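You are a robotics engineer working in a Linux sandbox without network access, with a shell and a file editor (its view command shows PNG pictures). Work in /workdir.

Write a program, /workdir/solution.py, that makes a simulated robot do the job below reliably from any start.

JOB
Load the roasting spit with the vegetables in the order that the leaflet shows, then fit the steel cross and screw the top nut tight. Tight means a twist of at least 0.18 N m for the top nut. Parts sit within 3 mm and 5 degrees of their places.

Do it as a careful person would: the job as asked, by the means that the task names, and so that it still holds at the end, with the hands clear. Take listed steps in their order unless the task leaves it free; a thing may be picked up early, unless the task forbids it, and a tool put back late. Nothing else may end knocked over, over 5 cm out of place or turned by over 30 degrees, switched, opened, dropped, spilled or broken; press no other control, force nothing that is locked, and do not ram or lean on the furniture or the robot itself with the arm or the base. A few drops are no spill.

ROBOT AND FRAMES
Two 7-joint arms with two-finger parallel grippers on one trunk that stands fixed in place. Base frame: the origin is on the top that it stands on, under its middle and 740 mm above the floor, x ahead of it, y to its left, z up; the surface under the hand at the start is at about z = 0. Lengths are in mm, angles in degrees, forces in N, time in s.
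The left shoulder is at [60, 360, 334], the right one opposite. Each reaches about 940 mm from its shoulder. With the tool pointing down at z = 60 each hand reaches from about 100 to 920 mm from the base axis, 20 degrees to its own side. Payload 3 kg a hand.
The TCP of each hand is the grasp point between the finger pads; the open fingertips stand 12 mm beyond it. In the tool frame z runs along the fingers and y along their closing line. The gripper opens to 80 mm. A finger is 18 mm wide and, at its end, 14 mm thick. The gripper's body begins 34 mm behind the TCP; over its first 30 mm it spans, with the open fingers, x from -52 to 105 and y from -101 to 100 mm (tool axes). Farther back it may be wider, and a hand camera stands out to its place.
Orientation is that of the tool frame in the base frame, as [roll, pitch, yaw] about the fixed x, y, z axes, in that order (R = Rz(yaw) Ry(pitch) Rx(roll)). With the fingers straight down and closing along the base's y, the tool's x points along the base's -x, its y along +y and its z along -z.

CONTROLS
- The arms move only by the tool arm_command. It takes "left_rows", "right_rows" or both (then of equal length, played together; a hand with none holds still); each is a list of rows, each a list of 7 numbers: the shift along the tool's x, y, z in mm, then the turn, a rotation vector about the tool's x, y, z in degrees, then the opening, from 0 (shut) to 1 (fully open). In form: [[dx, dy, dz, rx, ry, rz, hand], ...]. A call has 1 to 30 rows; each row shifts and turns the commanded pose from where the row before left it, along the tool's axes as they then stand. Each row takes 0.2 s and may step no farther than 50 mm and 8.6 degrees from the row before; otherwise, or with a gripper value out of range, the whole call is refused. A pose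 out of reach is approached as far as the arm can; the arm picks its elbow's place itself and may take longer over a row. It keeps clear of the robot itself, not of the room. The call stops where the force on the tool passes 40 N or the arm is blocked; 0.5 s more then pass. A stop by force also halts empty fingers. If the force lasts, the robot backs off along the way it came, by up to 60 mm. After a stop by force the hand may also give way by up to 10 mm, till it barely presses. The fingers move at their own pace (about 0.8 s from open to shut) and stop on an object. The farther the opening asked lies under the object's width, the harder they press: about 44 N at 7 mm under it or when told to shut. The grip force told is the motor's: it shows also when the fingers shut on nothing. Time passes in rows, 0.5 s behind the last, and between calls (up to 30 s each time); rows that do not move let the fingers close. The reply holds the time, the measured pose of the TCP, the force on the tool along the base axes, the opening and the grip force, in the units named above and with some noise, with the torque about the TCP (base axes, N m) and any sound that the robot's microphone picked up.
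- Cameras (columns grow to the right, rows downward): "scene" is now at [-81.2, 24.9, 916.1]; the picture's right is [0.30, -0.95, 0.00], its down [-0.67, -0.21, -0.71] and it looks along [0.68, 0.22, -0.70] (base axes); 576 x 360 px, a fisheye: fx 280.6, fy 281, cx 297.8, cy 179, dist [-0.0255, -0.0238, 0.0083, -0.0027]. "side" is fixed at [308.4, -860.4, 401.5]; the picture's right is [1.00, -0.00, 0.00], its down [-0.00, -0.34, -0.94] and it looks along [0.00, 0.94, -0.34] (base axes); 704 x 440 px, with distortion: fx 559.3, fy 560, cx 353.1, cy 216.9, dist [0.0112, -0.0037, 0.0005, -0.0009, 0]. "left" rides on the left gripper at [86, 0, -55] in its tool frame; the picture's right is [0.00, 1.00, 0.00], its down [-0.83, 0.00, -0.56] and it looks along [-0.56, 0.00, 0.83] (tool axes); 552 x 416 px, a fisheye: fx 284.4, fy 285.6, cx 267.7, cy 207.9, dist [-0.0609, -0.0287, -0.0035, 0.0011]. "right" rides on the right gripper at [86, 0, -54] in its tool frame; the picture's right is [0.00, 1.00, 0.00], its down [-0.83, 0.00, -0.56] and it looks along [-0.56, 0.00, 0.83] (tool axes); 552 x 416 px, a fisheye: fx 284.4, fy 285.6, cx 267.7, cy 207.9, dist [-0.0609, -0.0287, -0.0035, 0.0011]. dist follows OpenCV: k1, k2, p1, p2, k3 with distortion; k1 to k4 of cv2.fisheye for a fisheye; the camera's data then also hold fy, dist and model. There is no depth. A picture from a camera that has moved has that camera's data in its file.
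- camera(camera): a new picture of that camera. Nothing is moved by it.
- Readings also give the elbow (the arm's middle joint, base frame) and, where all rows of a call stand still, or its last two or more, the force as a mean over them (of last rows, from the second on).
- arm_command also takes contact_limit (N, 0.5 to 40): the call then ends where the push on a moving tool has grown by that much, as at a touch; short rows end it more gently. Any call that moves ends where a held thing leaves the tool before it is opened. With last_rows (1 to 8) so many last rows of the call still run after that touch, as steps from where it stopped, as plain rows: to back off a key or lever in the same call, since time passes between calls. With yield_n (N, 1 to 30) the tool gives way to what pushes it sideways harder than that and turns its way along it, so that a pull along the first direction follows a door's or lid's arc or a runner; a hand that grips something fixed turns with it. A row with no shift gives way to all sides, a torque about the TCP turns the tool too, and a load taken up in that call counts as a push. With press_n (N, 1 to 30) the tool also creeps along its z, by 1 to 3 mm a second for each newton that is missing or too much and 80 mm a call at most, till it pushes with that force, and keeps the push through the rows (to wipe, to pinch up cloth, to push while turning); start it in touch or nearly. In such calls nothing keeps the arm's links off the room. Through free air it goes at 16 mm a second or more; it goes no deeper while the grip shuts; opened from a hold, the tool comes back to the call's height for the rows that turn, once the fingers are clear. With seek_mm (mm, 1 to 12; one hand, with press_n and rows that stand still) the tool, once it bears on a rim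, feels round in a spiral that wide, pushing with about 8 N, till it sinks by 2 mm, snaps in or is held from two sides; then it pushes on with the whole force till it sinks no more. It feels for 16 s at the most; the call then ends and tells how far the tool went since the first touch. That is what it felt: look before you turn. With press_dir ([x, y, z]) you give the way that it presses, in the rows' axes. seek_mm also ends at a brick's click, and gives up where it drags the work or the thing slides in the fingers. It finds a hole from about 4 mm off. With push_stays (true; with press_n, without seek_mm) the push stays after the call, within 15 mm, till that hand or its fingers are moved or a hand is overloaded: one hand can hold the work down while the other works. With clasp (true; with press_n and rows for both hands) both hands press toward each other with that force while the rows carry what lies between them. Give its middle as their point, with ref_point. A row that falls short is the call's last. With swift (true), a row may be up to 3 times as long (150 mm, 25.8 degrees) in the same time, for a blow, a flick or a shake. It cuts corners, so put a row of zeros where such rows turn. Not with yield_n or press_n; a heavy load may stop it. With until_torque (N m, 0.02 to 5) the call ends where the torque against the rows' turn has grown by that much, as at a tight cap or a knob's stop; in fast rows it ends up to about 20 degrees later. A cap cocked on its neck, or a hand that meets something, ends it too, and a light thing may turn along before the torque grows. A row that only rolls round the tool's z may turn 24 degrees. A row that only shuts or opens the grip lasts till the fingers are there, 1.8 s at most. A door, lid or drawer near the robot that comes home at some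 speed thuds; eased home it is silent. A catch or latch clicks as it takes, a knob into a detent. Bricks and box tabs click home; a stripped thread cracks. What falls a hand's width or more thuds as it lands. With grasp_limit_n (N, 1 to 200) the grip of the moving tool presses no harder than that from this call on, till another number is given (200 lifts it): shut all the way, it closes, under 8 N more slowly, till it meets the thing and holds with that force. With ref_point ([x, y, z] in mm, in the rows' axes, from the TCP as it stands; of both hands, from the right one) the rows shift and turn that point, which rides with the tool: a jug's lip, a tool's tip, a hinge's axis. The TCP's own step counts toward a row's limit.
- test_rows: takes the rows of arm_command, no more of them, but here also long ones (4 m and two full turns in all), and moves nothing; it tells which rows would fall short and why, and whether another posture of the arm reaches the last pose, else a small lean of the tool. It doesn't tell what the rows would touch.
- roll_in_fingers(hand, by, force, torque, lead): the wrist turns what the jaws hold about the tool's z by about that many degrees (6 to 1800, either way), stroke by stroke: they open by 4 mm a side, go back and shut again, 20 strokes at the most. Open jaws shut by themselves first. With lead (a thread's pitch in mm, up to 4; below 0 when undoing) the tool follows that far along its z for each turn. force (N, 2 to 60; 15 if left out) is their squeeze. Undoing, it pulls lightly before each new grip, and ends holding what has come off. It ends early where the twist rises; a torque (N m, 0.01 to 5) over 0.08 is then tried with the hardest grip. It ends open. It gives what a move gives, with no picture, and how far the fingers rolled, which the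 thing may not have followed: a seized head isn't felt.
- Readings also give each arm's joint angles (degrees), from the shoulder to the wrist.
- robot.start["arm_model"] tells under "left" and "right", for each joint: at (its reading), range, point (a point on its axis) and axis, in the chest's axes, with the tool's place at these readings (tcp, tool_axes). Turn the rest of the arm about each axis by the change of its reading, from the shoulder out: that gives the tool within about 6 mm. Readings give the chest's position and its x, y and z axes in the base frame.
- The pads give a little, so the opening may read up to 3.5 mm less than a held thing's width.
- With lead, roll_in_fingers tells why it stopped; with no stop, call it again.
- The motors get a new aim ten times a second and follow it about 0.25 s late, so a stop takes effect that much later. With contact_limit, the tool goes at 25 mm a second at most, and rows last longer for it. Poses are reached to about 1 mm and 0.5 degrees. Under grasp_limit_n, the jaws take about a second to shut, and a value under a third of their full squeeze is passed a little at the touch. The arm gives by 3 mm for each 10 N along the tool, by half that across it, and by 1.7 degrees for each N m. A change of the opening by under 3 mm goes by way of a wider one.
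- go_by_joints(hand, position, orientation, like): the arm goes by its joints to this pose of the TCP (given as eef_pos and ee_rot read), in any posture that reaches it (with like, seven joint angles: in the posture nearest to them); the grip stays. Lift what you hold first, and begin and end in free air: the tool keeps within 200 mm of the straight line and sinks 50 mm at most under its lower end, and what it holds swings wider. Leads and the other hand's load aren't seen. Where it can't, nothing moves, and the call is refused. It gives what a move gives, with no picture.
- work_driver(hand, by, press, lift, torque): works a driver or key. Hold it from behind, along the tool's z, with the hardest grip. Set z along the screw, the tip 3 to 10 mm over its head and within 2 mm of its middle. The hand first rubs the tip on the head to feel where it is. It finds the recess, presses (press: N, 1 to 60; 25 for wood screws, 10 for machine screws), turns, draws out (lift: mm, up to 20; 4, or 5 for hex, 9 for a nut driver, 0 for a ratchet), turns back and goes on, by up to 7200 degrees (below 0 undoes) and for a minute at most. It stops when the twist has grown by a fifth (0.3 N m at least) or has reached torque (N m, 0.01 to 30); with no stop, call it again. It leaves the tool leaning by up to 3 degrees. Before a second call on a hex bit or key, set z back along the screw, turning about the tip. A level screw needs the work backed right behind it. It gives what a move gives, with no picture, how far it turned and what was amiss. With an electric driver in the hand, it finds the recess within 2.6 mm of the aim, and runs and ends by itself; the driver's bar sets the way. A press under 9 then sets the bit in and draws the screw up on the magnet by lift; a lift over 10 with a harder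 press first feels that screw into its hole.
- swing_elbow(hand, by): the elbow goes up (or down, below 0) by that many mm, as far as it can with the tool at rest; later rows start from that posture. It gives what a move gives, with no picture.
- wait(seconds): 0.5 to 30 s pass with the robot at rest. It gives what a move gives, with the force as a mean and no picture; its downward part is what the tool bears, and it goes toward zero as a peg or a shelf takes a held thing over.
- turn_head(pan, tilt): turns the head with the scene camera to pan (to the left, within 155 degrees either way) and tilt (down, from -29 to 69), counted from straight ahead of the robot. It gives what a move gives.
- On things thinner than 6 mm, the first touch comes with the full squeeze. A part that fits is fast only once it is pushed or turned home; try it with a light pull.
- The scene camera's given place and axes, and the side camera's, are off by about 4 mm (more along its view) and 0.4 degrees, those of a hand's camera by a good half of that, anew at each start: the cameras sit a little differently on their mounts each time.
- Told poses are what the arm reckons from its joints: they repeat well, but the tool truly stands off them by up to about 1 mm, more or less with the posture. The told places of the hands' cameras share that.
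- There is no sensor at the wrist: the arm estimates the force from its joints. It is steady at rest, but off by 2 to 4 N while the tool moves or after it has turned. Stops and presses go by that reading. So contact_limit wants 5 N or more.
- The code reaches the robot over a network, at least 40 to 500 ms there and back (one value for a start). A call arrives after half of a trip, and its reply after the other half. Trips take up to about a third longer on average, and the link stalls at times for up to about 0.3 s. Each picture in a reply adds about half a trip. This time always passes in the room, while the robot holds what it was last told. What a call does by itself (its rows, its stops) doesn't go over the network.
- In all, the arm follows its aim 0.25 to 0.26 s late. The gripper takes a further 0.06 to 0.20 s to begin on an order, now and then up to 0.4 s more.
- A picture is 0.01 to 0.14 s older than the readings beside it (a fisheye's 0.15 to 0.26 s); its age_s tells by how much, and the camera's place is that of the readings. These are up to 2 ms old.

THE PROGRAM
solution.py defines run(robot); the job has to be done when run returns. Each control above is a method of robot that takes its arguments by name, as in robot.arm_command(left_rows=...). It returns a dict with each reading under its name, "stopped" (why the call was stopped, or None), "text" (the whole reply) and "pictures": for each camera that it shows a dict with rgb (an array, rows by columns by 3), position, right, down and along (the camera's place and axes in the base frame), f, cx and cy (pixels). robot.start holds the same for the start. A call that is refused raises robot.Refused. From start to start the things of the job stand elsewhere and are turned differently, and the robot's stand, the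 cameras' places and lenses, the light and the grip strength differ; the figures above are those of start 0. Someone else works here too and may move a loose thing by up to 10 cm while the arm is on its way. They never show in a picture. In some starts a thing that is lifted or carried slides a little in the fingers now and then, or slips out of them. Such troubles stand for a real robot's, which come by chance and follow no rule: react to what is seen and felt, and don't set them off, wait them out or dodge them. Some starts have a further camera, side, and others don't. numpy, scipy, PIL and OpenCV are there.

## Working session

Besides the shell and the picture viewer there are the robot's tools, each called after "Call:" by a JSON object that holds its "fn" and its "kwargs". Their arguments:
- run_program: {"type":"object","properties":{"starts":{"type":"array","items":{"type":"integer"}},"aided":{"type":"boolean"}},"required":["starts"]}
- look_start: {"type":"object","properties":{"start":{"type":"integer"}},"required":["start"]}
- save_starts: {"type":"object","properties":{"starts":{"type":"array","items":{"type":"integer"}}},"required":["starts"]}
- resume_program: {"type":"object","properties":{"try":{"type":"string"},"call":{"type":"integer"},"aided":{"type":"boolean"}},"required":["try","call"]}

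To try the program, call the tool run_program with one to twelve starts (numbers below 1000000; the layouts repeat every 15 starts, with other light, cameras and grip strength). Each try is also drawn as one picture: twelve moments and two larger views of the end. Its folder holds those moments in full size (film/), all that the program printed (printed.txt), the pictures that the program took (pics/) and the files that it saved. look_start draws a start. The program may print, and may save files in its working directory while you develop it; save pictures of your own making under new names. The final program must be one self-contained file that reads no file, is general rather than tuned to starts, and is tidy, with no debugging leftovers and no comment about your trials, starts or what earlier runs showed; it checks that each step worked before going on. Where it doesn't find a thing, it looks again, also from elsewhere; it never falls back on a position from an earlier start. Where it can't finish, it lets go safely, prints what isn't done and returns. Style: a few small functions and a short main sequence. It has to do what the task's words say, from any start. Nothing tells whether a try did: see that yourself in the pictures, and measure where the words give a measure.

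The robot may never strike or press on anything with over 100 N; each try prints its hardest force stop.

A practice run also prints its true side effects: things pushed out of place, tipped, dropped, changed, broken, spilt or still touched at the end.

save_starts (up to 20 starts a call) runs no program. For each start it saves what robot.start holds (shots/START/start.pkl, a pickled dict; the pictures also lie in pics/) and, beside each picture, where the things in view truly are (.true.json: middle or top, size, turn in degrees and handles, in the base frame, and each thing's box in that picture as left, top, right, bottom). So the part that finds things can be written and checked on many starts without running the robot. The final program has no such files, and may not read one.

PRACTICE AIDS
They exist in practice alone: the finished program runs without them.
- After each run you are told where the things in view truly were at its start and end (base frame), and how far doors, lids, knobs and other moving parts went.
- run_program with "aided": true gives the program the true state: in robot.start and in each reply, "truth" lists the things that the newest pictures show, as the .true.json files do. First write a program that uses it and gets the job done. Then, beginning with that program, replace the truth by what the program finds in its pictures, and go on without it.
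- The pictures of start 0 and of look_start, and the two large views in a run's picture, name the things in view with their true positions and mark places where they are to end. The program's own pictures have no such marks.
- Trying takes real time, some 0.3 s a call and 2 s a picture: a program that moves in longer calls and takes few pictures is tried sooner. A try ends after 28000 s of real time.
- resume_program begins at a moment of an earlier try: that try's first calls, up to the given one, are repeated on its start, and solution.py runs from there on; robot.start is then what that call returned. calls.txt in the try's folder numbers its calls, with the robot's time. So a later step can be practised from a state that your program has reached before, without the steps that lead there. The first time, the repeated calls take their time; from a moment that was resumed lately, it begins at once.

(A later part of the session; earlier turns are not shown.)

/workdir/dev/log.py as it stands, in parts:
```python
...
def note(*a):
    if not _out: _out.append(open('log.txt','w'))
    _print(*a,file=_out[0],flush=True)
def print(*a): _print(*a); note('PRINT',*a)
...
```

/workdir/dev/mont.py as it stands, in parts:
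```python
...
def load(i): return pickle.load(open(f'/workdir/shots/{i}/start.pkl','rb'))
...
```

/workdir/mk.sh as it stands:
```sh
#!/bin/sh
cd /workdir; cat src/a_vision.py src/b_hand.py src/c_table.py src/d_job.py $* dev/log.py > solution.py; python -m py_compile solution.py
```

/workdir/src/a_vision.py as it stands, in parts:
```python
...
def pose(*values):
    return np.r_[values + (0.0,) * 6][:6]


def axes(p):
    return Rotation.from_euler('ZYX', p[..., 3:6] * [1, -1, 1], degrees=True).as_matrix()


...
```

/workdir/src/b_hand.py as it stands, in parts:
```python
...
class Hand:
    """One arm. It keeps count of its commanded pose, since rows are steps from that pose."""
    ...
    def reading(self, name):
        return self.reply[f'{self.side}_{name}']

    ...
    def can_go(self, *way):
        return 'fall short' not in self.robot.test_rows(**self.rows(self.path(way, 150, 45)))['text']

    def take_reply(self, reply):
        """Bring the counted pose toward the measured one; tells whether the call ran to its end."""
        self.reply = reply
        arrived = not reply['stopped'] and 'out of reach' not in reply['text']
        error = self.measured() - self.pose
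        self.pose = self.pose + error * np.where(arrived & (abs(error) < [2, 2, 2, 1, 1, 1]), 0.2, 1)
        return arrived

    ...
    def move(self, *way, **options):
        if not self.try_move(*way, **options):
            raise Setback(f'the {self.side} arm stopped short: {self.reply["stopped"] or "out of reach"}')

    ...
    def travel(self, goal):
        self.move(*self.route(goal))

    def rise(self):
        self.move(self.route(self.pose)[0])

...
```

View /workdir/v/a.png

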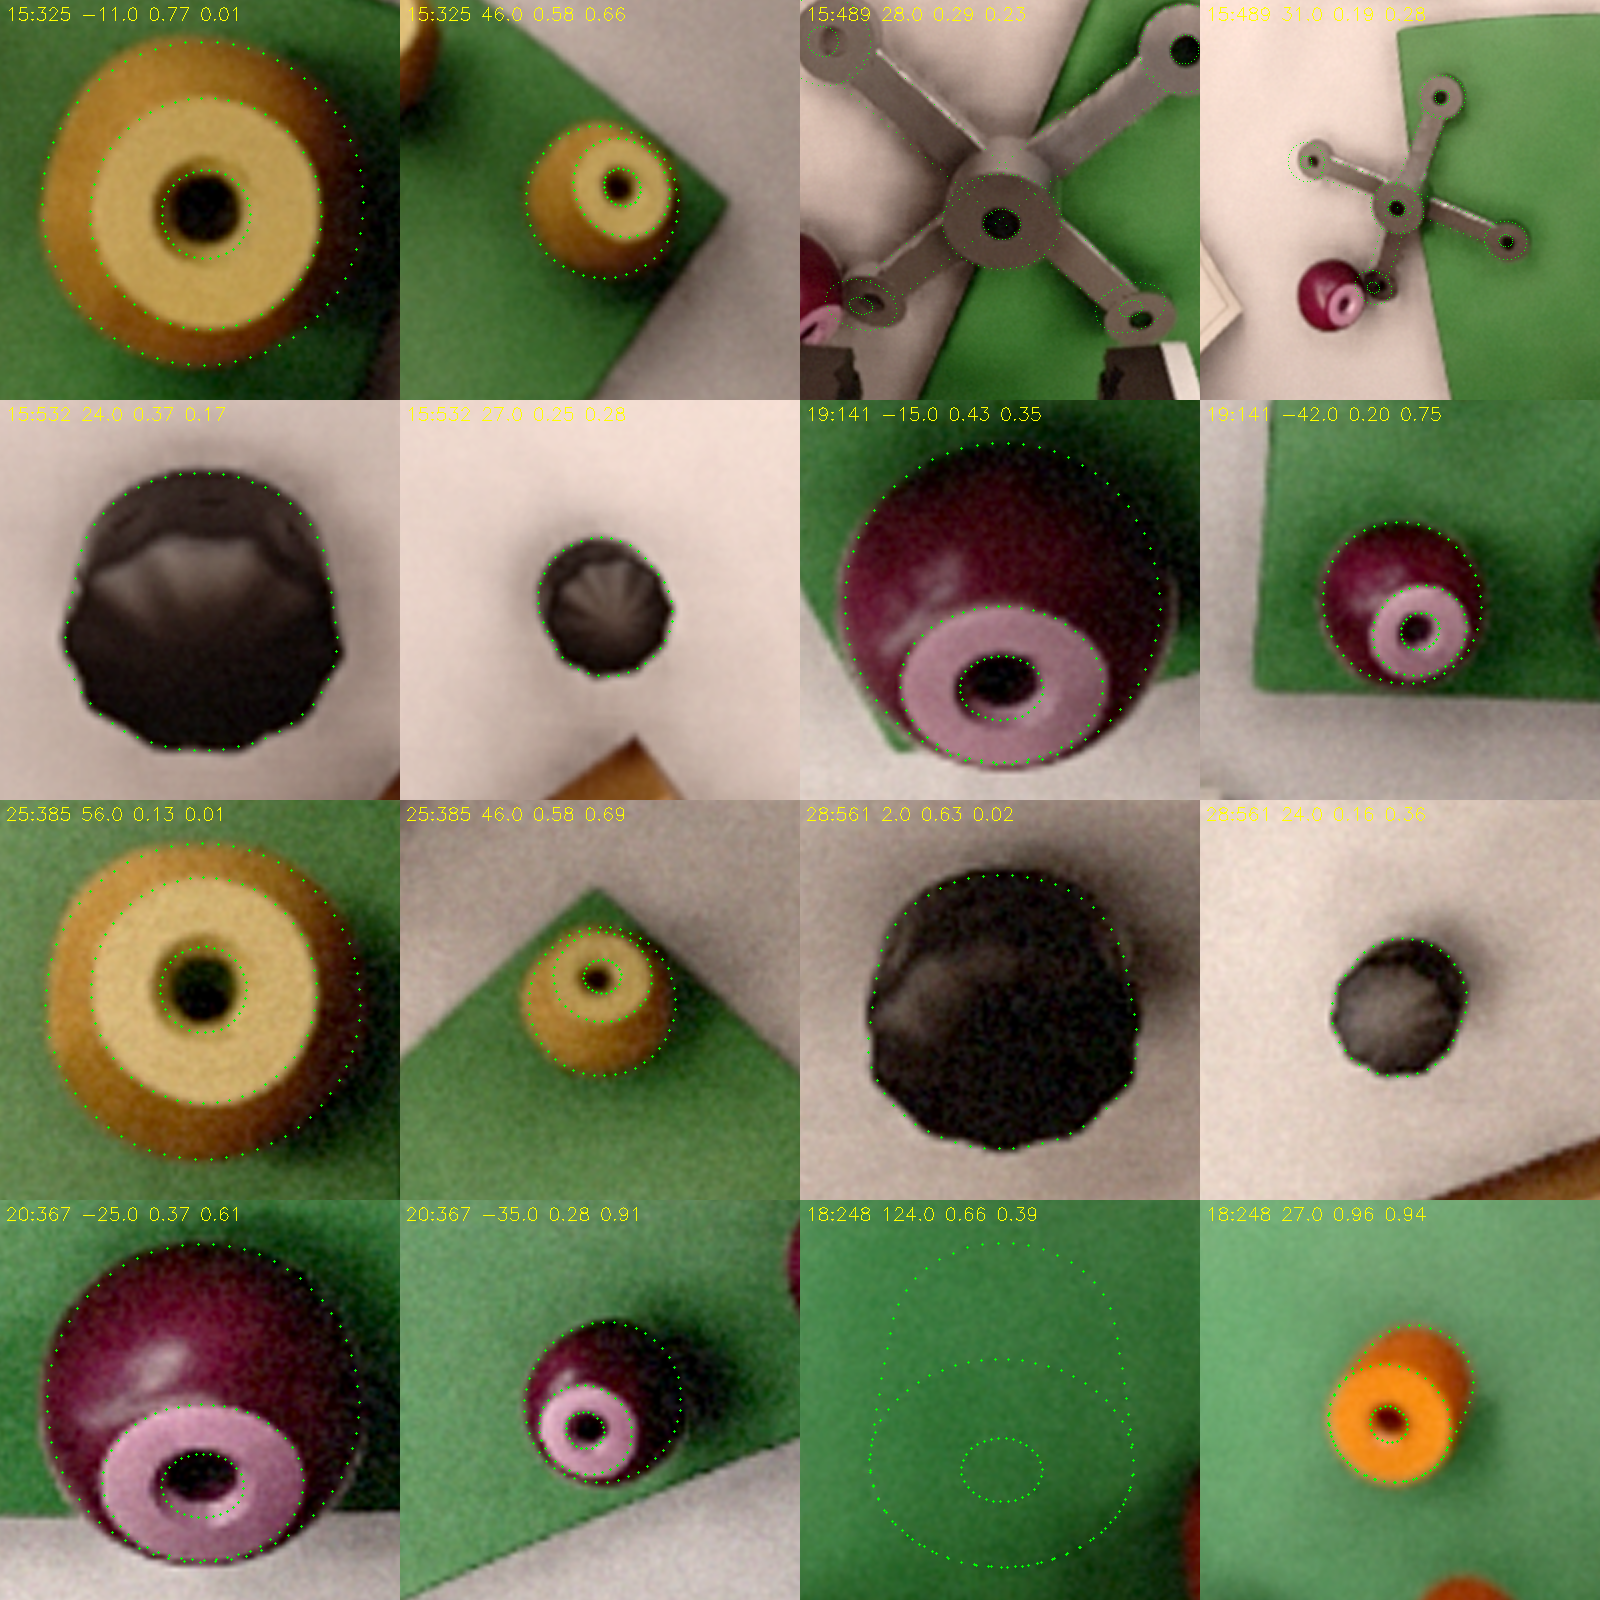

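```bash
cd /workdir && cat > dev/lg.sh <<'E'
#!/bin/sh
# lg.sh RUN from to
awk -v a=$2 -v b=$3 '/^   #/{n=substr($1,2)+0} n>=a&&n<=b' /workdir/runs/$1/log.txt | grep -v "every row is in reach\|camera {" | sed 's/; the commanded pose.*//; s/^   //; s/ arm_//; s/, / /g; s/  */ /g; s/the force on the tool changed by as much as was asked/CONTACT/' | cut -c1-${4:-260}
E
chmod +x dev/lg.sh; dev/lg.sh 011_start26 505 565; echo; dev/lg.sh 011_start20 506 514; echo; dev/lg.sh 011_start21 464 470;  dev/lg.sh 011_start21 238 247; dev/lg.sh 011_start21 311 313 400
```

```text
#505 test_rows left left hand would fall short: row 7 8 9 (row 7: the arm would meet the other arm; short by 43.0 mm and 2.0 degrees; another posture of the arm reaches the last pose)
PICK cross right [ 202.5 -217.2 9.5 12.1 0. 0. ] [ 205.1 -216.7 18.2 12.1 -32. 0. ]
#508 827s/1376 r [316.9 -151.9 225.3] [-179.9 -32.0 172.2] F [1.0 1.7 -4.6] Mz 0.21 w 46.2 0.0 q [-48 -44 73 145 48 94 -1]
#510 829s/1380 swin r {'hand': 'right' 'by': 150} [317.9 -151.8 225.5] [-179.9 -32.0 172.2] F [0.7 1.8 -3.8] Mz 0.31 w 46.2 0.0 q [-17 -18 46 148 30 77 17] right hand out of reach approached as far as the arm can: row 1
#511 846s/1408 r [236.6 -209.4 68.9] [180.0 -32.2 -167.9] F [2.5 1.2 -2.4] Mz 0.21 w 46.2 0.0 q [-17 3 50 165 13 44 10]
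pinpoint [ 203.2 -216.5 9.2 12.1 0. 0. ]
#513 847s/1412 r [226.0 -211.4 51.7] [180.0 -32.1 -168.0] F [2.3 1.5 -3.0] Mz 0.14 w 46.2 0.1 q [-16 8 48 166 8 38 14]
#514 850s/1415 r {'contact_limit': 10} [205.6 -216.2 18.0] [179.9 -32.1 -167.9] F [0.7 1.0 -0.5] Mz 0.1 w 46.2 0.0 q [-10 18 39 168 -2 29 21]
#515 852s/1417 r [205.8 -216.2 18.0] [180.0 -32.1 -168.0] F [0.9 0.3 0.1] Mz 0.11 w 27.5 32.8 q [-10 17 39 168 -2 29 21]
load [ 2.5 0. -8.8 0.1 32.1 -0.1]
#516 853s/1419 r [205.7 -216.2 18.0] [180.0 -32.1 -168.0] F [-0.5 0.7 -0.6] Mz 0.04 w 27.5 32.9 q [-10 17 39 168 -2 29 21]
#517 855s/1422 r [205.5 -216.2 224.5] [180.0 -32.1 -168.0] F [-0.3 -0.1 -3.0] Mz 0.03 w 27.5 32.6 q [-4 -44 41 165 31 88 -4]
SET DOWN [191. -41.2 9.5 0. 0. 0. ] [191. -38.7 18.3 89.9 -32.1 -0. ]
#519 859s/1430 r [190.5 -38.5 33.2] [180.0 -31.7 -90.3] F [-0.5 -1.5 0.3] Mz -0.08 w 27.5 33.0 q [18 33 49 140 -42 59 14]
held cross [ 2.5 0. -8.8 0.1 32.1 -0.1] [ 3.4 0.2 -8.4 0.1 31.7 0.3] 0.4176808813989921
#521 862s/1435 r {'contact_limit': 8} [190.7 -39.1 18.7] [180.0 -31.8 -90.3] F [1.5 -0.3 -1.3] Mz -0.15 w 27.5 33.2 q [20 35 46 140 -44 58 16]
#522 863s/1436 r [190.7 -39.0 18.7] [-179.9 -32.3 -90.4] F [0.4 -0.5 0.1] Mz -0.15 w 45.6 0.0 q [20 36 46 139 -44 59 16]
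#523 866s/1439 r [191.2 -6.7 224.9] [180.0 -32.1 -90.2] F [0.5 -0.1 0.8] Mz -0.1 w 45.6 0.0 q [-3 -8 76 136 -2 77 -18]
PICK cross right [191. -41.2 9.5 0. 0. 0. ] [191. -41.2 19. 90. 0. 0. ]
#526 868s/1441 r [273.6 -34.8 225.1] [-179.6 0.0 -69.8] F [-0.5 0.8 -0.8] Mz -0.08 w 45.6 0.0 q [17 -23 42 155 22 45 -69]
#528 870s/1444 swin r {'hand': 'right' 'by': 150} [273.6 -34.7 225.2] [179.9 0.1 -69.8] F [0.0 0.1 -0.2] Mz 0.01 w 45.6 0.0 q [26 -21 33 155 16 44 -66] right hand out of reach approached as far as the arm can: row 1
#529 886s/1471 r [191.5 -41.7 79.0] [180.0 -0.2 -90.4] F [-1.0 -0.4 0.1] Mz 0.04 w 45.6 0.0 q [15 5 48 165 -17 13 -10]
pinpoint [190.5 -41.3 9.6 -0.4 0. 0. ]
#531 888s/1474 r [190.4 -40.9 58.8] [180.0 -0.2 -90.4] F [0.3 1.1 -0.5] Mz 0.07 w 45.6 0.0 q [24 11 35 163 -36 11 4]
#532 891s/1477 r {'contact_limit': 10} [190.9 -40.8 18.6] [180.0 -0.2 -90.4] F [-1.9 -0.3 0.2] Mz 0.0 w 45.6 0.0 q [38 20 17 157 -59 7 23]
#533 892s/1480 r [190.9 -40.9 18.6] [180.0 -0.2 -90.4] F [-1.9 -0.1 -0.2] Mz -0.04 w 27.5 32.8 q [38 20 17 157 -59 7 23]
load [-0.3 0. -9. -0. 0.2 0. ]
#534 893s/1482 r [190.9 -40.9 18.5] [180.0 -0.2 -90.4] F [-2.3 -1.1 -0.3] Mz -0.11 w 27.5 32.6 q [38 20 17 157 -59 7 22]
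INSERT cross [391. -41.2 156.5 4.1 0. 0. ] [391. -40.9 166. 94.2 -0.2 -0. ]
#536 897s/1490 r [391.0 -41.3 217.7] [-179.9 -0.2 -85.9] F [-1.3 -0.5 -2.2] Mz -0.1 w 27.5 32.9 q [9 -6 36 143 5 42 -54]
held cross [-0.3 0. -9. -0. 0.2 0. ] [-0.2 0.2 -8.9 -0. 0.1 -0.2] 0.4345421807595674
pan check [ 0.1 -0.2 0. 0. 0. 0. ] 0.35378937897723545
#538 898s/1493 r [391.1 -41.0 203.3] [-179.9 -0.2 -85.9] F [-1.3 0.0 -2.5] Mz 0.04 w 27.5 32.8 q [8 -4 36 144 3 40 -53]
#539 901s/1500 r {'contact_limit': 9} [390.9 -40.9 165.6] [-179.9 -0.2 -85.9] F [0.6 0.8 -0.9] Mz -0.06 w 27.5 33.0 q [8 2 36 145 -2 34 -48]
#540 902s/1503 r [390.9 -40.9 165.6] [-179.9 -0.2 -85.9] F [0.6 0.6 0.5] Mz -0.05 w 45.6 0.1 q [8 2 36 145 -2 34 -48]
#541 904s/1504 r [390.6 -41.4 225.9] [-179.9 -0.2 -85.9] F [0.9 1.4 -1.9] Mz -0.17 w 45.6 0.0 q [9 -7 35 143 6 43 -54]
#543 906s/1506 r [392.5 -63.1 225.0] [-179.9 -0.2 -85.9] F [0.1 1.1 -1.4] Mz -0.04 w 45.6 0.1 q [9 -10 33 145 7 43 -58]
seated [ 0. -0.1 0. -0. 0. 0. ] 0.4893835982388413 True
PICK nut right [ 292.6 -404.1 10. -0. 0. 0. ] [ 294.6 -403.5 17.6 15. -24. 0. ]
#547 911s/1512 r [370.7 -331.4 225.1] [179.8 -24.0 174.9] F [-0.4 1.5 -3.5] Mz 0.1 w 50.7 0.2 q [-18 -19 21 152 10 70 1]
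#549 914s/1517 r [317.8 -397.5 71.9] [179.9 -24.0 -165.0] F [0.1 1.2 -1.6] Mz -0.06 w 50.7 0.0 q [-23 1 17 165 -14 38 -8]
pinpoint [ 293. -403.2 12.9 0.5 0. 0. ]
#551 915s/1519 r [309.7 -398.1 56.9] [179.9 -24.0 -164.6] F [1.7 0.1 -0.7] Mz -0.06 w 50.7 0.0 q [-23 4 16 166 -18 34 -6]
#552 918s/1522 r {'contact_limit': 10} [294.4 -402.9 20.4] [179.9 -23.9 -164.6] F [-2.0 0.1 0.5] Mz 0.14 w 50.7 0.0 q [-23 12 11 166 -29 27 2]
#553 920s/1524 r [294.4 -402.9 20.3] [179.9 -23.9 -164.6] F [-2.0 -0.3 0.5] Mz 0.14 w 32.6 33.1 q [-23 12 11 166 -29 27 2]
load [ 1.7 0. -7.4 0. 23.9 0. ]
#554 921s/1526 r [294.4 -402.9 20.3] [179.9 -23.9 -164.6] F [-2.2 -0.5 0.7] Mz 0.14 w 32.6 32.8 q [-23 12 11 166 -29 27 2]
#555 923s/1529 r [294.2 -402.5 224.4] [179.9 -24.0 -164.6] F [-1.2 -0.4 -2.9] Mz 0.11 w 32.6 32.8 q [-19 -35 16 166 0 70 -23]
SET DOWN [ 391. -421.2 10. 0. 0. 0. ] [ 391. -422.6 17.4 -90. -23.9 0. ]
#557 928s/1539 r [390.7 -422.3 32.7] [-179.8 -23.9 90.1] F [-1.7 0.6 -3.2] Mz 0.27 w 32.6 33.2 q [-32 15 17 156 50 24 26]
held nut [ 1.7 0. -7.4 0. 23.9 0. ] [ 0.1 0.2 -7. 0. 25.9 1.3] 0.6470471941378121
#559 931s/1544 r {'contact_limit': 8} [391.1 -422.8 20.1] [-179.8 -23.9 90.1] F [0.7 -0.4 -0.3] Mz 0.06 w 32.6 32.9 q [-32 18 18 155 52 23 24] stopped in row 6 (right hand): CONTACT
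#560 932s/1545 r [391.1 -422.8 20.1] [-179.8 -23.9 90.1] F [0.8 -0.6 -0.2] Mz 0.07 w 50.7 0.0 q [-32 18 18 155 52 23 24]
#561 935s/1548 r [390.9 -447.5 225.3] [-179.8 -23.9 90.1] F [-1.5 -3.0 -1.9] Mz -0.22 w 50.7 0.0 q [-34 -21 10 157 30 59 46]
PICK nut right [ 391. -421.2 10. 0. 0. 0. ] [ 391. -421.2 18. 30. 0. 0. ]
#564 940s/1554 r [437.8 -489.7 225.1] [179.9 -0.1 -130.1] F [1.5 0.8 2.7] Mz -0.33 w 50.7 0.0 q [-20 -16 2 154 1 42 -69]

#506 770s/1362 l [411.3 -323.6 49.4] [-179.7 0.8 135.2] F [-1.6 1.3 25.0] Mz 0.05 w 32.8 34.8 q [77 64 -23 63 25 56 8]
held nut [ 0.4 0. -7.7 0. -0.2 0. ] [-0.6 -0.3 -5.8 0. 0.2 0.3] 0.10188860596923381
#508 771s/1366 l {'contact_limit': 8} [411.7 -323.7 48.3] [-179.8 1.0 135.4] F [0.1 1.0 3.0] Mz -0.17 w 32.8 35.2 q [77 64 -23 63 25 56 8] stopped in row 3 (left hand): CONTACT
#509 772s/1368 l [411.5 -323.6 47.7] [-179.8 1.1 135.4] F [-0.6 1.4 -0.6] Mz 0.1 w 50.8 0.1 q [77 64 -23 63 25 56 8]
#510 774s/1372 l [411.1 -322.1 225.3] [-179.7 1.1 135.4] F [-0.1 0.8 0.6] Mz -0.04 w 50.8 0.0 q [79 50 -26 63 21 70 9]
#511 779s/1378 l [411.5 170.3 647.5] [-179.9 16.6 154.9] F [-0.2 0.5 -1.6] Mz -0.15 w 50.8 0.0 q [77 -38 -27 106 -24 93 23] the left forearm leant on something up to 29 N stops so far: 1 stopped in row 21 (left hand): the arm was blocked (forearm on something 
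PRINT 511 nut: 21 (left hand): the arm was blocked (forearm on something outside); th
#512 780s/1379 l [411.6 170.5 647.6] [-179.9 16.6 154.9] F [-0.6 0.0 -1.7] Mz -0.13 w 50.8 0.0 q [77 -38 -27 106 -24 93 23] the left forearm leant on something up to 13 N stops so far: 1
#513 782s/1381 l [409.4 174.3 654.2] [-180.0 16.7 155.2] F [0.2 0.8 0.6] Mz -0.13 w 50.8 0.1 q [70 -37 -23 106 -20 92 20] the left forearm leant on something up to 42 N hardest press of base trunk or arm so far: 40 N stops so far: 2 stopped in row 3 (left hand
PRINT 513 nut: m stopped short: stopped in row 3 (left hand): the arm was blocked; th
#514 783s/1382 l [409.4 174.2 654.2] [180.0 16.8 155.2] F [0.4 0.8 0.6] Mz -0.17 w 50.8 0.1 q [70 -37 -23 106 -20 92 20] hardest press of base trunk or arm so far: 40 N stops so far: 2

#464 742s/1254 l {'contact_limit': 10} [141.2 -92.7 18.7] [179.9 -0.1 -176.0] F [0.0 -0.7 0.3] Mz 0.01 w 46.6 0.1 q [-57 -33 145 138 54 23 45]
#465 744s/1256 l [141.2 -92.7 18.8] [-180.0 -0.1 -176.0] F [-0.2 -1.7 0.7] Mz 0.1 w 27.8 21.4 q [-57 -33 145 138 54 23 45]
load [-0.5 0. -9.1 -0.2 0.1 0. ]
#466 745s/1258 l [141.2 -92.7 18.8] [-180.0 -0.1 -176.0] F [-0.9 -1.5 0.9] Mz 0.14 w 27.8 21.1 q [-57 -33 145 138 54 23 45]
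#467 747s/1263 l [141.3 -92.4 225.0] [179.9 0.2 -175.9] F [-0.2 -1.8 -0.9] Mz 0.09 w 27.8 21.9 q [-33 15 112 142 -20 45 98]
SET DOWN [362.7 185.2 17.5 0. 0. 0. ] [363.2 185.2 26.6 0.2 -0.1 0. ]
#469 750s/1268 l [328.0 91.9 225.1] [179.9 -0.1 -178.9] F [-0.4 -2.3 -0.6] Mz 0.09 w 27.8 20.4 q [-72 42 115 154 -46 57 80] the left forearm leant on something up to 139 N hardest press of base trunk or arm so far: 89 N stops so far: 1 stopped in row 10 (left 
PRINT 469 cross: 10 (left hand): the arm was blocked (forearm on something outside); th
#470 751s/1270 l [328.4 91.9 225.2] [179.9 -0.1 -178.8] F [-0.2 -2.0 -1.0] Mz 0.12 w 27.8 20.9 q [-72 42 115 154 -46 57 80] the left forearm leant on something up to 8 N hardest press of base trunk or arm so far: 89 N stops so far: 1
#239 388s/703 r [347.4 -8.2 224.1] [-179.8 0.0 -131.9] F [1.9 2.3 -0.5] Mz -0.16 w 49.4 0.2 q [-63 16 114 143 -21 45 18]
seated [-0.3 -0.8 0. 0.5 0. 0. ] 0.7226271274733705 True
PICK carrot right [274. 253.5 22. -0.2 0. 0. ] [274. 253.5 27. 74.8 0. 0. ]
#243 392s/709 r [355.7 238.7 224.4] [179.7 0.1 -85.2] F [-1.4 1.4 2.9] Mz 0.0 w 49.4 0.0 q [-78 -36 133 96 30 61 -49]
#245 393s/711 swin r {'hand': 'right' 'by': 150} [356.0 238.8 224.7] [179.9 0.0 -85.2] F [-0.7 -0.4 3.0] Mz -0.03 w 49.4 0.1 q [-92 -30 152 97 16 58 -41] right hand out of reach approached as far as the arm can: row 1
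#246 402s/726 r [273.6 253.8 201.5] [-179.8 0.1 -105.3] F [-1.1 1.2 2.3] Mz 0.08 w 49.4 0.1 q [-77 -31 143 102 22 54 -17] right hand out of reach approached as far as the arm can: row 5 (row 5: the arm would meet the other arm; short by 11.0 mm and 0.0 degrees
PRINT 246 carrot: the right arm stopped short: out of reach
#247 404s/728 r [273.5 253.1 225.1] [-179.8 0.0 -105.2] F [-0.4 0.4 1.7] Mz -0.03 w 49.4 0.1 q [-73 -30 139 102 23 57 -18]
#311 504s/875 r [274.7 253.1 29.2] [179.9 0.0 -104.0] F [0.5 0.6 0.1] Mz 0.04 w 29.8 20.3 q [-77 -52 144 100 42 43 -30]
#312 test_rows right right hand would fall short: row 1 (row 1: the arm would meet the other arm; short by 12.0 mm and 0.0 degrees; another posture of the arm reaches the last pose)
#313 test_rows right right hand would fall short: row 1 (row 1: the arm would meet the other arm; short by 12.0 mm and 0.0 degrees; another posture of the arm reaches the last pose)
```

```bash
cd /workdir && dev/lg.sh 011_start26 570 590 420; grep -H "^pan \[" runs/011*/log.txt | sed 's/runs.011_start//; s/.log.txt//; s/  */ /g' | cut -c1-110; for i in $(ls runs | grep ^011); do echo $i $(grep "^pan check" runs/$i/log.txt | awk '{printf "%.2f ", $NF}'); done; for i in 23 24 27; do grep -A12 "^INSERT nut" runs/011_start$i/log.txt | grep "roll\|seated" | sed 's/.*} //; s/q \[[^]]*\]//' | cut -c1-250; done
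```

```text
#570 950s/1566 r [390.6 -420.5 20.4] [180.0 0.1 -150.1] F [1.4 -2.1 -1.7] Mz 0.12 w 32.6 33.3 q [-13 17 0 164 -11 -1 -32]
load [-0.1 0. -8. 0. -0.1 0. ]
#571 951s/1568 r [390.6 -420.5 20.4] [180.0 0.1 -150.1] F [1.4 -2.1 -1.7] Mz 0.11 w 32.6 33.2 q [-13 17 0 164 -11 -1 -32]
INSERT nut [391. -41.2 176. 4.1 0. 0. ] [391. -41.2 191. 64.1 0.1 0. ]
#573 956s/1577 r [391.7 -40.6 217.2] [-179.9 0.2 -116.1] F [1.1 -0.5 -0.9] Mz -0.03 w 32.6 32.9 q [1 -7 43 143 7 42 -25]
held nut [-0.1 0. -8. 0. -0.1 0. ] [-2.5 -0. -6. 0. 1.3 1.2] 0.7031425309799076
pan check [ 0.1 -0.4 0. 0. 0. 0. ] 0.31772236176911095
#575 957s/1580 r [391.0 -40.5 202.3] [-179.9 0.2 -116.1] F [1.3 -2.7 0.8] Mz 0.07 w 32.6 32.9 q [1 -4 43 144 5 39 -23]
#576 958s/1585 r {'contact_limit': 9} [390.9 -41.6 192.7] [-179.9 0.1 -116.1] F [-0.8 1.9 -1.0] Mz -0.01 w 32.6 33.0 q [1 -3 43 144 3 38 -22] stopped in row 4 (right hand): CONTACT
#577 960s/1589 r {'press_n': 6} [391.0 -41.6 192.7] [-179.9 0.1 -116.1] F [-4.4 -1.3 10.1] Mz -0.04 w 32.6 33.0 q [1 -3 43 144 3 38 -22]
#578 1024s/1774 roll r {'hand': 'right' 'by': 1080 'force': 20 'torque': 0.3 'lead': 1.25} [390.7 -41.3 190.2] [-180.0 0.8 123.5] F [0.6 2.0 -4.9] Mz 0.1 w 50.7 0.0 q [15 -2 29 144 0 38 100] fingers rolled: 1020.0 strokes: 7
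#579 1088s/1933 roll r {'hand': 'right' 'by': 1080 'force': 20 'torque': 0.3 'lead': 1.25} [390.9 -41.3 187.7] [-179.2 0.8 133.3] F [0.0 -0.1 -4.4] Mz 0.01 w 50.7 0.1 q [20 -1 25 144 0 38 91] fingers rolled: 890.0 strokes: 6
#580 1133s/2056 roll r {'hand': 'right' 'by': 1080 'force': 20 'torque': 0.3 'lead': 1.25} [390.5 -41.0 186.9] [-179.6 -0.8 -89.7] F [1.0 0.5 -0.8] Mz -0.02 w 51.0 0.1 q [22 -1 22 144 -1 37 -46] fingers rolled: 260.0 strokes: 5 stopped: the twist at the wrist rose to the torque asked for
#581 1134s/2056 r [390.5 -41.0 186.9] [-179.6 -0.8 -89.7] F [0.9 0.5 -1.0] Mz -0.01 w 51.0 0.0 q [22 -1 22 144 -1 37 -46]
#582 1136s/2058 r [389.9 -39.8 247.3] [-179.7 -0.8 -89.7] F [-1.9 1.3 -2.1] Mz -0.16 w 51.0 0.1 q [22 -9 22 142 3 47 -48]
#584 1138s/2060 r [391.4 -63.0 224.7] [-179.8 -0.1 -89.6] F [1.2 0.6 -1.7] Mz -0.04 w 51.0 0.1 q [22 -9 20 146 4 43 -52]
seated [-0.2 -0.5 0. 0. 0. 0. ] 0.4095861455030999 True
#586 1142s/2065 r [380.7 -244.5 749.8] [179.9 19.8 -160.0] F [-0.2 1.4 -3.2] Mz 0.03 w 51.0 0.0 q [4 -33 8 91 8 102 -7]
15:pan [282.5 -11. 0. -0.9 0. 0. -4. 0.1 2.8 -0.1 0.1 -0.1] 0.8256316804242184
15:pan [281.9 -10.6 0. -0.9 0. 0. 1.5 1.6 1.1 0.1 -0. -0. ] 0.8399724936844069
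16:pan [271.1 -25. 0. -9.4 0. 0. 0.1 2.7 -5.5 -0.1 -0.4 0.1] 0.8347338020619537
16:pan [270.7 -25.1 0. -9.5 0. 0. 1.1 -0.5 3.7 0.2 -0.1 -0. ] 0.8452837710490819
18:pan [287.8 -12.1 0. 9.2 0. 0. -1.5 -0.3 -1.5 -0.2 -0.2 -0.4] 0.8643349945148605
18:pan [287.4 -12.2 0. 9.2 0. 0. 2.3 1.8 -1. -0.2 -0.3 -0. ] 0.8008905741163382
18:pan [287.5 -7.1 0. 21.8 0. 0. ] 0.19496163623090884
18:pan [287.3 -11.7 0. 21.8 0. 0. ] 0.3050772929734737
19:pan [261.4 -20.3 0. 7.2 0. 0. 2.8 4.1 -2.7 0.2 -0.2 -0. ] 0.8050625030682864
19:pan [260.9 -20.2 0. 7.3 0. 0. 0.4 -0.2 0.9 0.1 -0.1 -0.1] 0.8198119486792115
20:pan [350.8 -19.7 0. -10.6 0. 0. 1.4 1.9 -0.3 0.5 -0.2 0.1] 0.8054666680491886
20:pan [349.6 -19.9 0. -10.2 0. 0. -0.6 0.6 -3.1 0.1 -0.4 -0.1] 0.8211337126619747
21:pan [322.3 -35.2 0. 3.1 0. 0. -1.3 -1.5 1.3 0.1 -0.3 -0.1] 0.8300874942455028
21:pan [322.7 -34.8 0. 3.1 0. 0. -0.1 0.8 -1.6 -0.3 -0.4 -0.1] 0.8257644019433273
23:pan [278.1 268.3 0. 7.2 0. 0. -1.4 -1.3 -0.3 -0.5 -0.3 -0.4] 0.8601467781206056
23:pan [278. 269.3 0. 6.7 0. 0. 1.7 1.5 2.7 -0. 0.1 -0.5] 0.8449974134434475
23:pan [278. 269. 0. 6.4 0. 0. ] 0.37837486064212
24:pan [268.8 176. 0. 8.7 0. 0. 3.4 1.9 -1.7 0. 0.1 -0. ] 0.7876119861176712
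24:pan [270. 177.8 0. 8.5 0. 0. 0.6 -1.4 2.8 0.4 -0.1 -0.1] 0.7775201846583929
25:pan [298.9 -22.2 0. -15.4 0. 0. -0.5 1.1 0.5 -0.2 -0.1 -0.2] 0.7871477337829315
25:pan [300. -21.5 0. -15.3 0. 0. -1.3 -2.5 4.2 -0. -0.1 0.1] 0.8556076692247674
26:pan [317.3 -3.7 0. 0.2 0. 0. 4.6 -1.2 -5.1 1.9 1. -0.1] 0.2075171663870967
26:pan [392.4 -41.7 0. 3.5 0. 0. 4. 0.3 -2.2 0.2 0.2 -0.3] 0.8587506557464955
26:pan [391. -41.2 0. 4.1 0. 0. -2.5 1.6 -6.2 -0.4 -0.5 0.3] 0.8206366647310827
27:pan [313.1 89. 0. -9.6 0. 0. 0.1 1.6 -1.5 -0.1 0.3 -0.4] 0.8336975329829287
27:pan [313. 89.8 0. -9.5 0. 0. 0.3 0.1 0.3 0.2 -0.1 -0.1] 0.816321748563025
28:pan [264.8 -6.8 0. 1.1 0. 0. -1.2 -0.9 1.9 -0.1 -0.3 -0.3] 0.839905300110833
28:pan [264.1 -7.1 0. 0.9 0. 0. 1.5 0.6 0.7 -0.1 -0.1 0.2] 0.8104261082596255
011_start15 0.92 0.84 0.82 0.87 0.83 0.75 0.64 0.66 0.59 0.37 0.34 0.38 0.44 0.28
011_start16 0.91 0.81 0.81 0.86 0.82 0.71 0.63 0.62 0.60 0.33 0.34 0.36 0.41 0.26 0.27 0.37
011_start18 0.90 0.84 0.82 0.84 0.82 0.74 0.63 0.66 0.53 0.33 0.34 0.36 0.38 0.31 0.24
011_start19 0.90 0.82 0.86 0.88 0.81 0.77 0.78 0.49 0.47 0.52 0.41 0.27 0.32 0.39 0.37
011_start20 0.93 0.84 0.84 0.87 0.82 0.73 0.67 0.65 0.53 0.39 0.36 0.41 0.36 0.29 0.35 0.39
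011_start21 0.93 0.87 0.84 0.85 0.81 0.77 0.65 0.65 0.54 0.38 0.34 0.38 0.37 0.33 0.27 0.36
011_start23 0.92 0.83 0.74 0.87 0.82 0.76 0.63 0.62 0.39 0.44 0.50 0.39 0.39 0.26 0.31 0.38 0.33
011_start24 0.90 0.83 0.85 0.87 0.80 0.71 0.63 0.61 0.55 0.41 0.44 0.37
011_start25 0.92 0.84 0.82 0.86 0.83 0.70 0.63 0.67 0.52 0.35 0.34 0.39 0.37 0.30
011_start26 0.90 0.88 0.86 0.83 0.77 0.75 0.67 0.62 0.48 0.39 0.34 0.38 0.38 0.31 0.27 0.38 0.30 0.35 0.32
011_start27 0.93 0.84 0.83 0.86 0.83 0.72 0.65 0.65 0.54 0.36 0.32 0.35 0.39 0.30 0.39 0.36
011_start28 0.90 0.81 0.82 0.85 0.80 0.74 0.63 0.62 0.55 0.38 0.36 0.37 0.31 0.25 0.40 0.41
[277.9, 269.2, 192.1] [180.0, 0.0, 146.1] F [4.0, -4.7, -0.1] Mz -0.01 w 51.0 0.0  fingers rolled: 1030.0 strokes: 7
[277.9, 269.3, 188.6] [179.6, -0.4, 145.8] F [3.3, -4.7, -0.6] Mz -0.06 w 50.7 0.1  fingers rolled: 900.0 strokes: 6
[278.1, 269.1, 187.4] [-179.4, 0.1, 2.3] F [-1.3, -0.3, -0.7] Mz -0.12 w 50.4 0.0  fingers rolled: 235.0 strokes: 5 stopped: the twist at the wrist rose to the torque asked for
[270.5, 177.7, 189.7] [-179.6, -0.4, 129.7] F [-4.0, -0.1, -4.2] Mz 0.24 w 50.9 0.1  fingers rolled: 1060.0 strokes: 7
[269.6, 178.0, 186.2] [179.5, -0.6, 149.5] F [-4.5, 0.6, -3.0] Mz 0.33 w 50.9 0.0  fingers rolled: 880.0 strokes: 6
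[270.6, 177.2, 185.5] [-179.7, 0.5, -47.8] F [0.1, 0.4, -1.1] Mz 0.07 w 50.8 0.1  fingers rolled: 235.0 strokes: 4 stopped: the twist at the wrist rose to the torque asked for
[313.5, 89.5, 189.1] [-179.7, -0.2, 140.3] F [2.0, 0.4, 0.7] Mz -0.17 w 50.7 0.0  fingers rolled: 1020.0 strokes: 7
[312.9, 89.5, 185.6] [179.4, -0.5, 150.2] F [2.1, 0.6, 1.5] Mz 0.04 w 50.7 0.2  fingers rolled: 890.0 strokes: 6
[313.4, 89.5, 183.6] [-179.6, -0.1, -7.5] F [-0.5, -1.1, 0.7] Mz 0.04 w 50.1 0.1  fingers rolled: 260.0 strokes: 5 stopped: the twist at the wrist rose to the torque asked for
```

```bash
cd /workdir && cat > dev/e11.py <<'E'


def straighten(h):
    q = np.array(h.reading('joint angles')); q[0] += q[2]; q[2] = 0
    h.take_reply(h.robot.go_by_joints(hand=h.side, position=h.reading('eef_pos'), orientation=h.reading('ee_rot'), like=q.tolist()))

def gbj(h, p, like):
    e = Rotation.from_matrix(axes(p) @ h.DOWN).as_euler('xyz', degrees=True)
    try:
        r = h.robot.go_by_joints(hand=h.side, position=p[:3].tolist(), orientation=e.tolist(), like=like); h.pose = p; h.take_reply(r)
    except h.robot.Refused as x: note('REFUSED', x)

def run(robot):
    L, R = Hand(robot, 'left'), Hand(robot, 'right')
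    note(robot.start['arm_model']['left']['range'], robot.start['arm_model']['left']['axis'])
    gbj(L, pose(400, 340, 750, 0, 20), [3, -40, 0, 90, 0, 110, 0])
    for p in pose(420, -380, 225, 0), pose(280, -20, 225, 90), pose(274, 253, 225, 75), pose(280, -20, 225, 130), pose(420, -380, 225, 0):
        R.travel(p); straighten(R); straighten(R)
    note('direct')
    gbj(R, pose(280, -20, 260, 90), [57, -15, 0, 148, 0, 45, -33])
    gbj(R, pose(274, 253, 260, 75), [70, 22, 0, 104, 0, 54, -5])
    R.move(pose(274, 253, 80, 75)); R.rise()
    gbj(R, pose(280, -20, 260, 200), [57, -15, 0, 148, 0, 45, -143])
    gbj(R, pose(420, -380, 260, 0), [-3, -20, 0, 152, 0, 45, -3])
    gbj(R, pose(250, 350, 260, 75), [75, 40, 0, 80, 0, 60, 0])
    gbj(R, pose(426, 412, 260, 245, -30), [65, 60, 0, 50, 0, 100, -180])
    R.can_go(pose(426, 412, 30, 245, -30))
    gbj(R, pose(280, -20, 260, 90), [57, -15, 0, 148, 0, 45, -33])
    gbj(R, pose(141, -92, 260, 73, -24), [73, -30, 0, 160, 0, 70, 0])
    R.can_go(pose(141, -92, 19, 73, -24)); R.can_go(pose(141, -92, 19, 94, -24)); R.can_go(pose(141, -92, 19, 4, -24)); R.can_go(pose(141, -92, 19, 49, -24)); R.can_go(pose(141, -92, 19, 94, -12)); R.can_go(pose(141, -92, 19, 94, 0))
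E
./mk.sh dev/e11.py
```

```text
(no output)
```

Call:
{"fn": "run_program", "kwargs": {"starts": [21], "aided": true}}

```text
start 21: the program ran to its end; ended at 63 s after 33 calls; force stops 0; side effects: none; picture: runs/012_start21/film.png
truly, at the start (base frame, mm): spit pan middle [322.0, -35.0, 88.0], turned -87.0 degrees; post sleeve middle [392.0, -352.0, 101.0], turned -104.0 degrees; skewer middle [433.0, -192.0, 81.0], turned -104.0 degrees; new potato middle [181.0, 216.0, 27.0], turned -115.0 degrees; carrot chunk middle [247.0, 182.0, 22.0], turned -115.0 degrees; red onion middle [313.0, 147.0, 25.0], turned -115.0 degrees; skewer middle [423.0, -231.0, 81.0], turned -104.0 degrees; red onion middle [340.0, 218.0, 25.0], turned -35.0 degrees; carrot chunk middle [274.0, 253.0, 22.0], turned -35.0 degrees; new potato middle [209.0, 287.0, 27.0], turned -35.0 degrees; skewer middle [414.0, -270.0, 81.0], turned -104.0 degrees; new potato middle [247.0, 353.0, 27.0], turned 45.0 degrees; carrot chunk middle [312.0, 319.0, 22.0], turned 45.0 degrees; red onion middle [378.0, 284.0, 25.0], turned 45.0 degrees; skewer middle [404.0, -309.0, 81.0], turned -104.0 degrees; red onion middle [405.0, 356.0, 25.0], turned 125.0 degrees
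truly, at the end (base frame, mm): spit pan middle [322.0, -35.0, 88.0], turned -87.0 degrees; post sleeve middle [392.0, -352.0, 101.0], turned -104.0 degrees; skewer middle [433.0, -192.0, 81.0], turned -104.0 degrees; new potato middle [181.0, 216.0, 27.0], turned -115.0 degrees; carrot chunk middle [247.0, 182.0, 22.0], turned -115.0 degrees; red onion middle [313.0, 147.0, 25.0], turned -115.0 degrees; skewer middle [423.0, -231.0, 81.0], turned -104.0 degrees; red onion middle [340.0, 218.0, 25.0], turned -35.0 degrees; carrot chunk middle [274.0, 253.0, 22.0], turned -35.0 degrees; new potato middle [209.0, 287.0, 27.0], turned -35.0 degrees; skewer middle [414.0, -270.0, 81.0], turned -104.0 degrees; new potato middle [247.0, 353.0, 27.0], turned 45.0 degrees; carrot chunk middle [312.0, 319.0, 22.0], turned 45.0 degrees; red onion middle [378.0, 284.0, 25.0], turned 45.0 degrees; skewer middle [404.0, -309.0, 81.0], turned -104.0 degrees; red onion middle [405.0, 356.0, 25.0], turned 125.0 degrees
```

```bash
cd /workdir && cat runs/012_start21/log.txt | sed "s/{'hand.*'like': /{/; s/F \[.*\] Mz.* q / q /; s/, / /g; s/  */ /g" | cut -c1-250; python - <<'E'
import pickle
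for d,ns in (('011_start21',(467,469,473)),('011_start20',(510,511,513))):
    L=pickle.load(open(f'/workdir/runs/{d}/log.pkl','rb'))
    for l in L:
        if l[0] in ns and l[1]!='look': print(d,l[0],l[3]['left_elbow'])
E
```

```text
[[-164.0 164.0] [-99.0 99.0] [-164.0 164.0] [6.0 174.0] [-164.0 164.0] [-33.0 179.0] [-209.0 119.0]] [[0.0 0.0 -1.0] [-0.1888 0.982 0.0] [0.7072 0.1359 -0.6939] [-0.2127 0.9768 -0.0254] [-0.9191 -0.1911 0.3447] [-0.2037 0.979 -0.0001] [0.0 0.0001 1.0
 #1 3s/3 go_b l {[3 -40 0 90 0 110 0]} [400.0 340.3 750.0] [180.0 19.9 -180.0] q [8 -32 -2 91 -3 101 5]
 #2 7s/6 arm_ r [420.4 -380.1 224.8] [180.0 0.1 179.9] q [7 -24 -11 160 -6 43 2]
 #3 8s/8 go_b r {[-4.0 -23.6 0.0 160.3 -6.5 43.0 1.7]} [420.6 -379.9 224.8] [180.0 0.0 180.0] q [-1 -23 -2 160 -1 43 -2]
 #4 9s/8 go_b r {[-3.3 -23.2 0.0 160.3 -1.1 42.8 -2.3]} [420.6 -379.8 224.8] [180.0 0.1 179.9] q [-1 -23 -2 160 -1 43 -2]
 #5 12s/11 arm_ r [279.9 -19.8 224.6] [-179.9 0.1 -90.0] q [39 -16 19 153 7 42 -38]
 #6 14s/13 go_b r {[57.8 -15.8 0.0 152.8 7.3 42.3 -38.3]} [279.8 -19.8 224.6] [-179.8 0.1 -90.1] q [54 -15 3 153 1 42 -34]
 #7 15s/14 go_b r {[57.3 -15.1 0.0 152.9 1.2 42.0 -33.7]} [279.9 -19.9 224.7] [-179.9 0.1 -90.1] q [54 -15 3 153 1 42 -34]
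 #8 18s/16 arm_ r [273.8 253.6 224.5] [-179.8 -0.1 -105.0] q [64 24 8 102 -4 54 -2]
 #9 19s/18 go_b r {[71.7 24.0 0.0 102.1 -4.1 54.4 -1.6]} [273.5 253.6 224.6] [-179.9 -0.1 -105.0] q [69 24 2 102 -1 54 -3]
 #10 20s/18 go_b r {[71.1 23.7 0.0 102.2 -1.4 54.2 -3.3]} [273.8 253.5 224.6] [-179.9 -0.1 -104.9] q [71 24 0 102 0 54 -4]
 #11 23s/20 arm_ r [279.6 -19.7 225.1] [-180.0 -0.2 -49.9] q [60 -15 -3 153 -1 42 -72]
 #12 24s/21 go_b r {[57.1 -15.1 0.0 152.8 -1.3 42.4 -71.9]} [279.8 -19.7 225.1] [-180.0 -0.2 -50.0] q [57 -15 0 153 0 42 -73]
 #13 25s/23 go_b r {[57.2 -15.0 0.0 152.7 -0.2 42.4 -72.7]} [279.6 -19.7 225.1] [-180.0 -0.2 -50.0] q [57 -15 0 153 0 42 -73]
 #14 29s/26 arm_ r [419.7 -379.8 225.8] [-179.8 0.3 179.9] q [8 -24 -12 160 -7 43 2]
 #15 30s/28 go_b r {[-4.1 -24.1 0.0 160.5 -7.3 43.1 2.4]} [419.8 -379.7 225.7] [-179.8 0.3 -180.0] q [0 -24 -3 161 -2 43 -2]
 #16 31s/29 go_b r {[-3.3000000000000003 -23.7 0.0 160.6 -2.0 42.8 -1.6]} [419.8 -379.6 225.8] [-179.8 0.3 -180.0] q [-2 -24 -1 161 -1 43 -3]
direct
 #17 34s/31 go_b r {[57 -15 0 148 0 45 -33]} [280.1 -19.7 259.9] [-179.9 -0.1 -90.0] q [56 -19 1 150 0 49 -33]
 #18 36s/33 go_b r {[70 22 0 104 0 54 -5]} [273.4 253.1 260.0] [179.9 -0.1 -105.1] q [71 21 0 100 0 58 -4]
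 #19 38s/35 arm_ r [274.1 252.9 79.6] [179.9 0.0 -105.1] q [70 37 1 104 -1 39 -4]
 #20 40s/36 arm_ r [273.6 252.6 225.6] [179.9 0.1 -105.1] q [70 23 1 102 0 54 -4]
 #21 44s/39 go_b r {[57 -15 0 148 0 45 -143]} [280.4 -19.9 259.6] [179.9 0.0 20.0] q [59 -19 -2 150 -1 48 -142]
 #22 48s/43 go_b r {[-3 -20 0 152 0 45 -3]} [419.9 -380.6 260.0] [179.8 -0.1 179.9] q [-2 -28 -1 158 0 50 -3]
 #23 51s/46 go_b r {[75 40 0 80 0 60 0]} [250.1 349.9 260.0] [-179.9 -0.2 -105.1] q [75 38 0 73 0 69 0]
 #24 56s/51 go_b r {[65 60 0 50 0 100 -180]} [426.4 412.2 260.5] [179.8 -30.1 65.0] q [36 60 49 63 -54 45 -158]
 #25 test_rows right every row is in reach
 #26 60s/54 go_b r {[57 -15 0 148 0 45 -33]} [280.0 -19.6 259.9] [179.9 -0.1 -90.3] q [56 -19 1 150 0 49 -33]
 #27 62s/56 go_b r {[73 -30 0 160 0 70 0]} [141.0 -92.5 259.5] [-179.9 -23.6 -106.9] q [71 -28 2 155 1 76 -1]
 #28 test_rows right every row is in reach
 #29 test_rows right every row is in reach
 #30 test_rows right every row is in reach
 #31 test_rows right every row is in reach
 #32 test_rows right every row is in reach
 #33 test_rows right every row is in reach
011_start21 467 [143.9, 323.1, 647.1]
011_start21 469 [187.1, 514.1, 591.9]
011_start21 473 [187.1, 514.1, 591.9]
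011_start20 510 [152.8, 84.1, 480.8]
011_start20 511 [64.0, 504.1, 627.0]
011_start20 513 [46.0, 491.1, 633.1]
```

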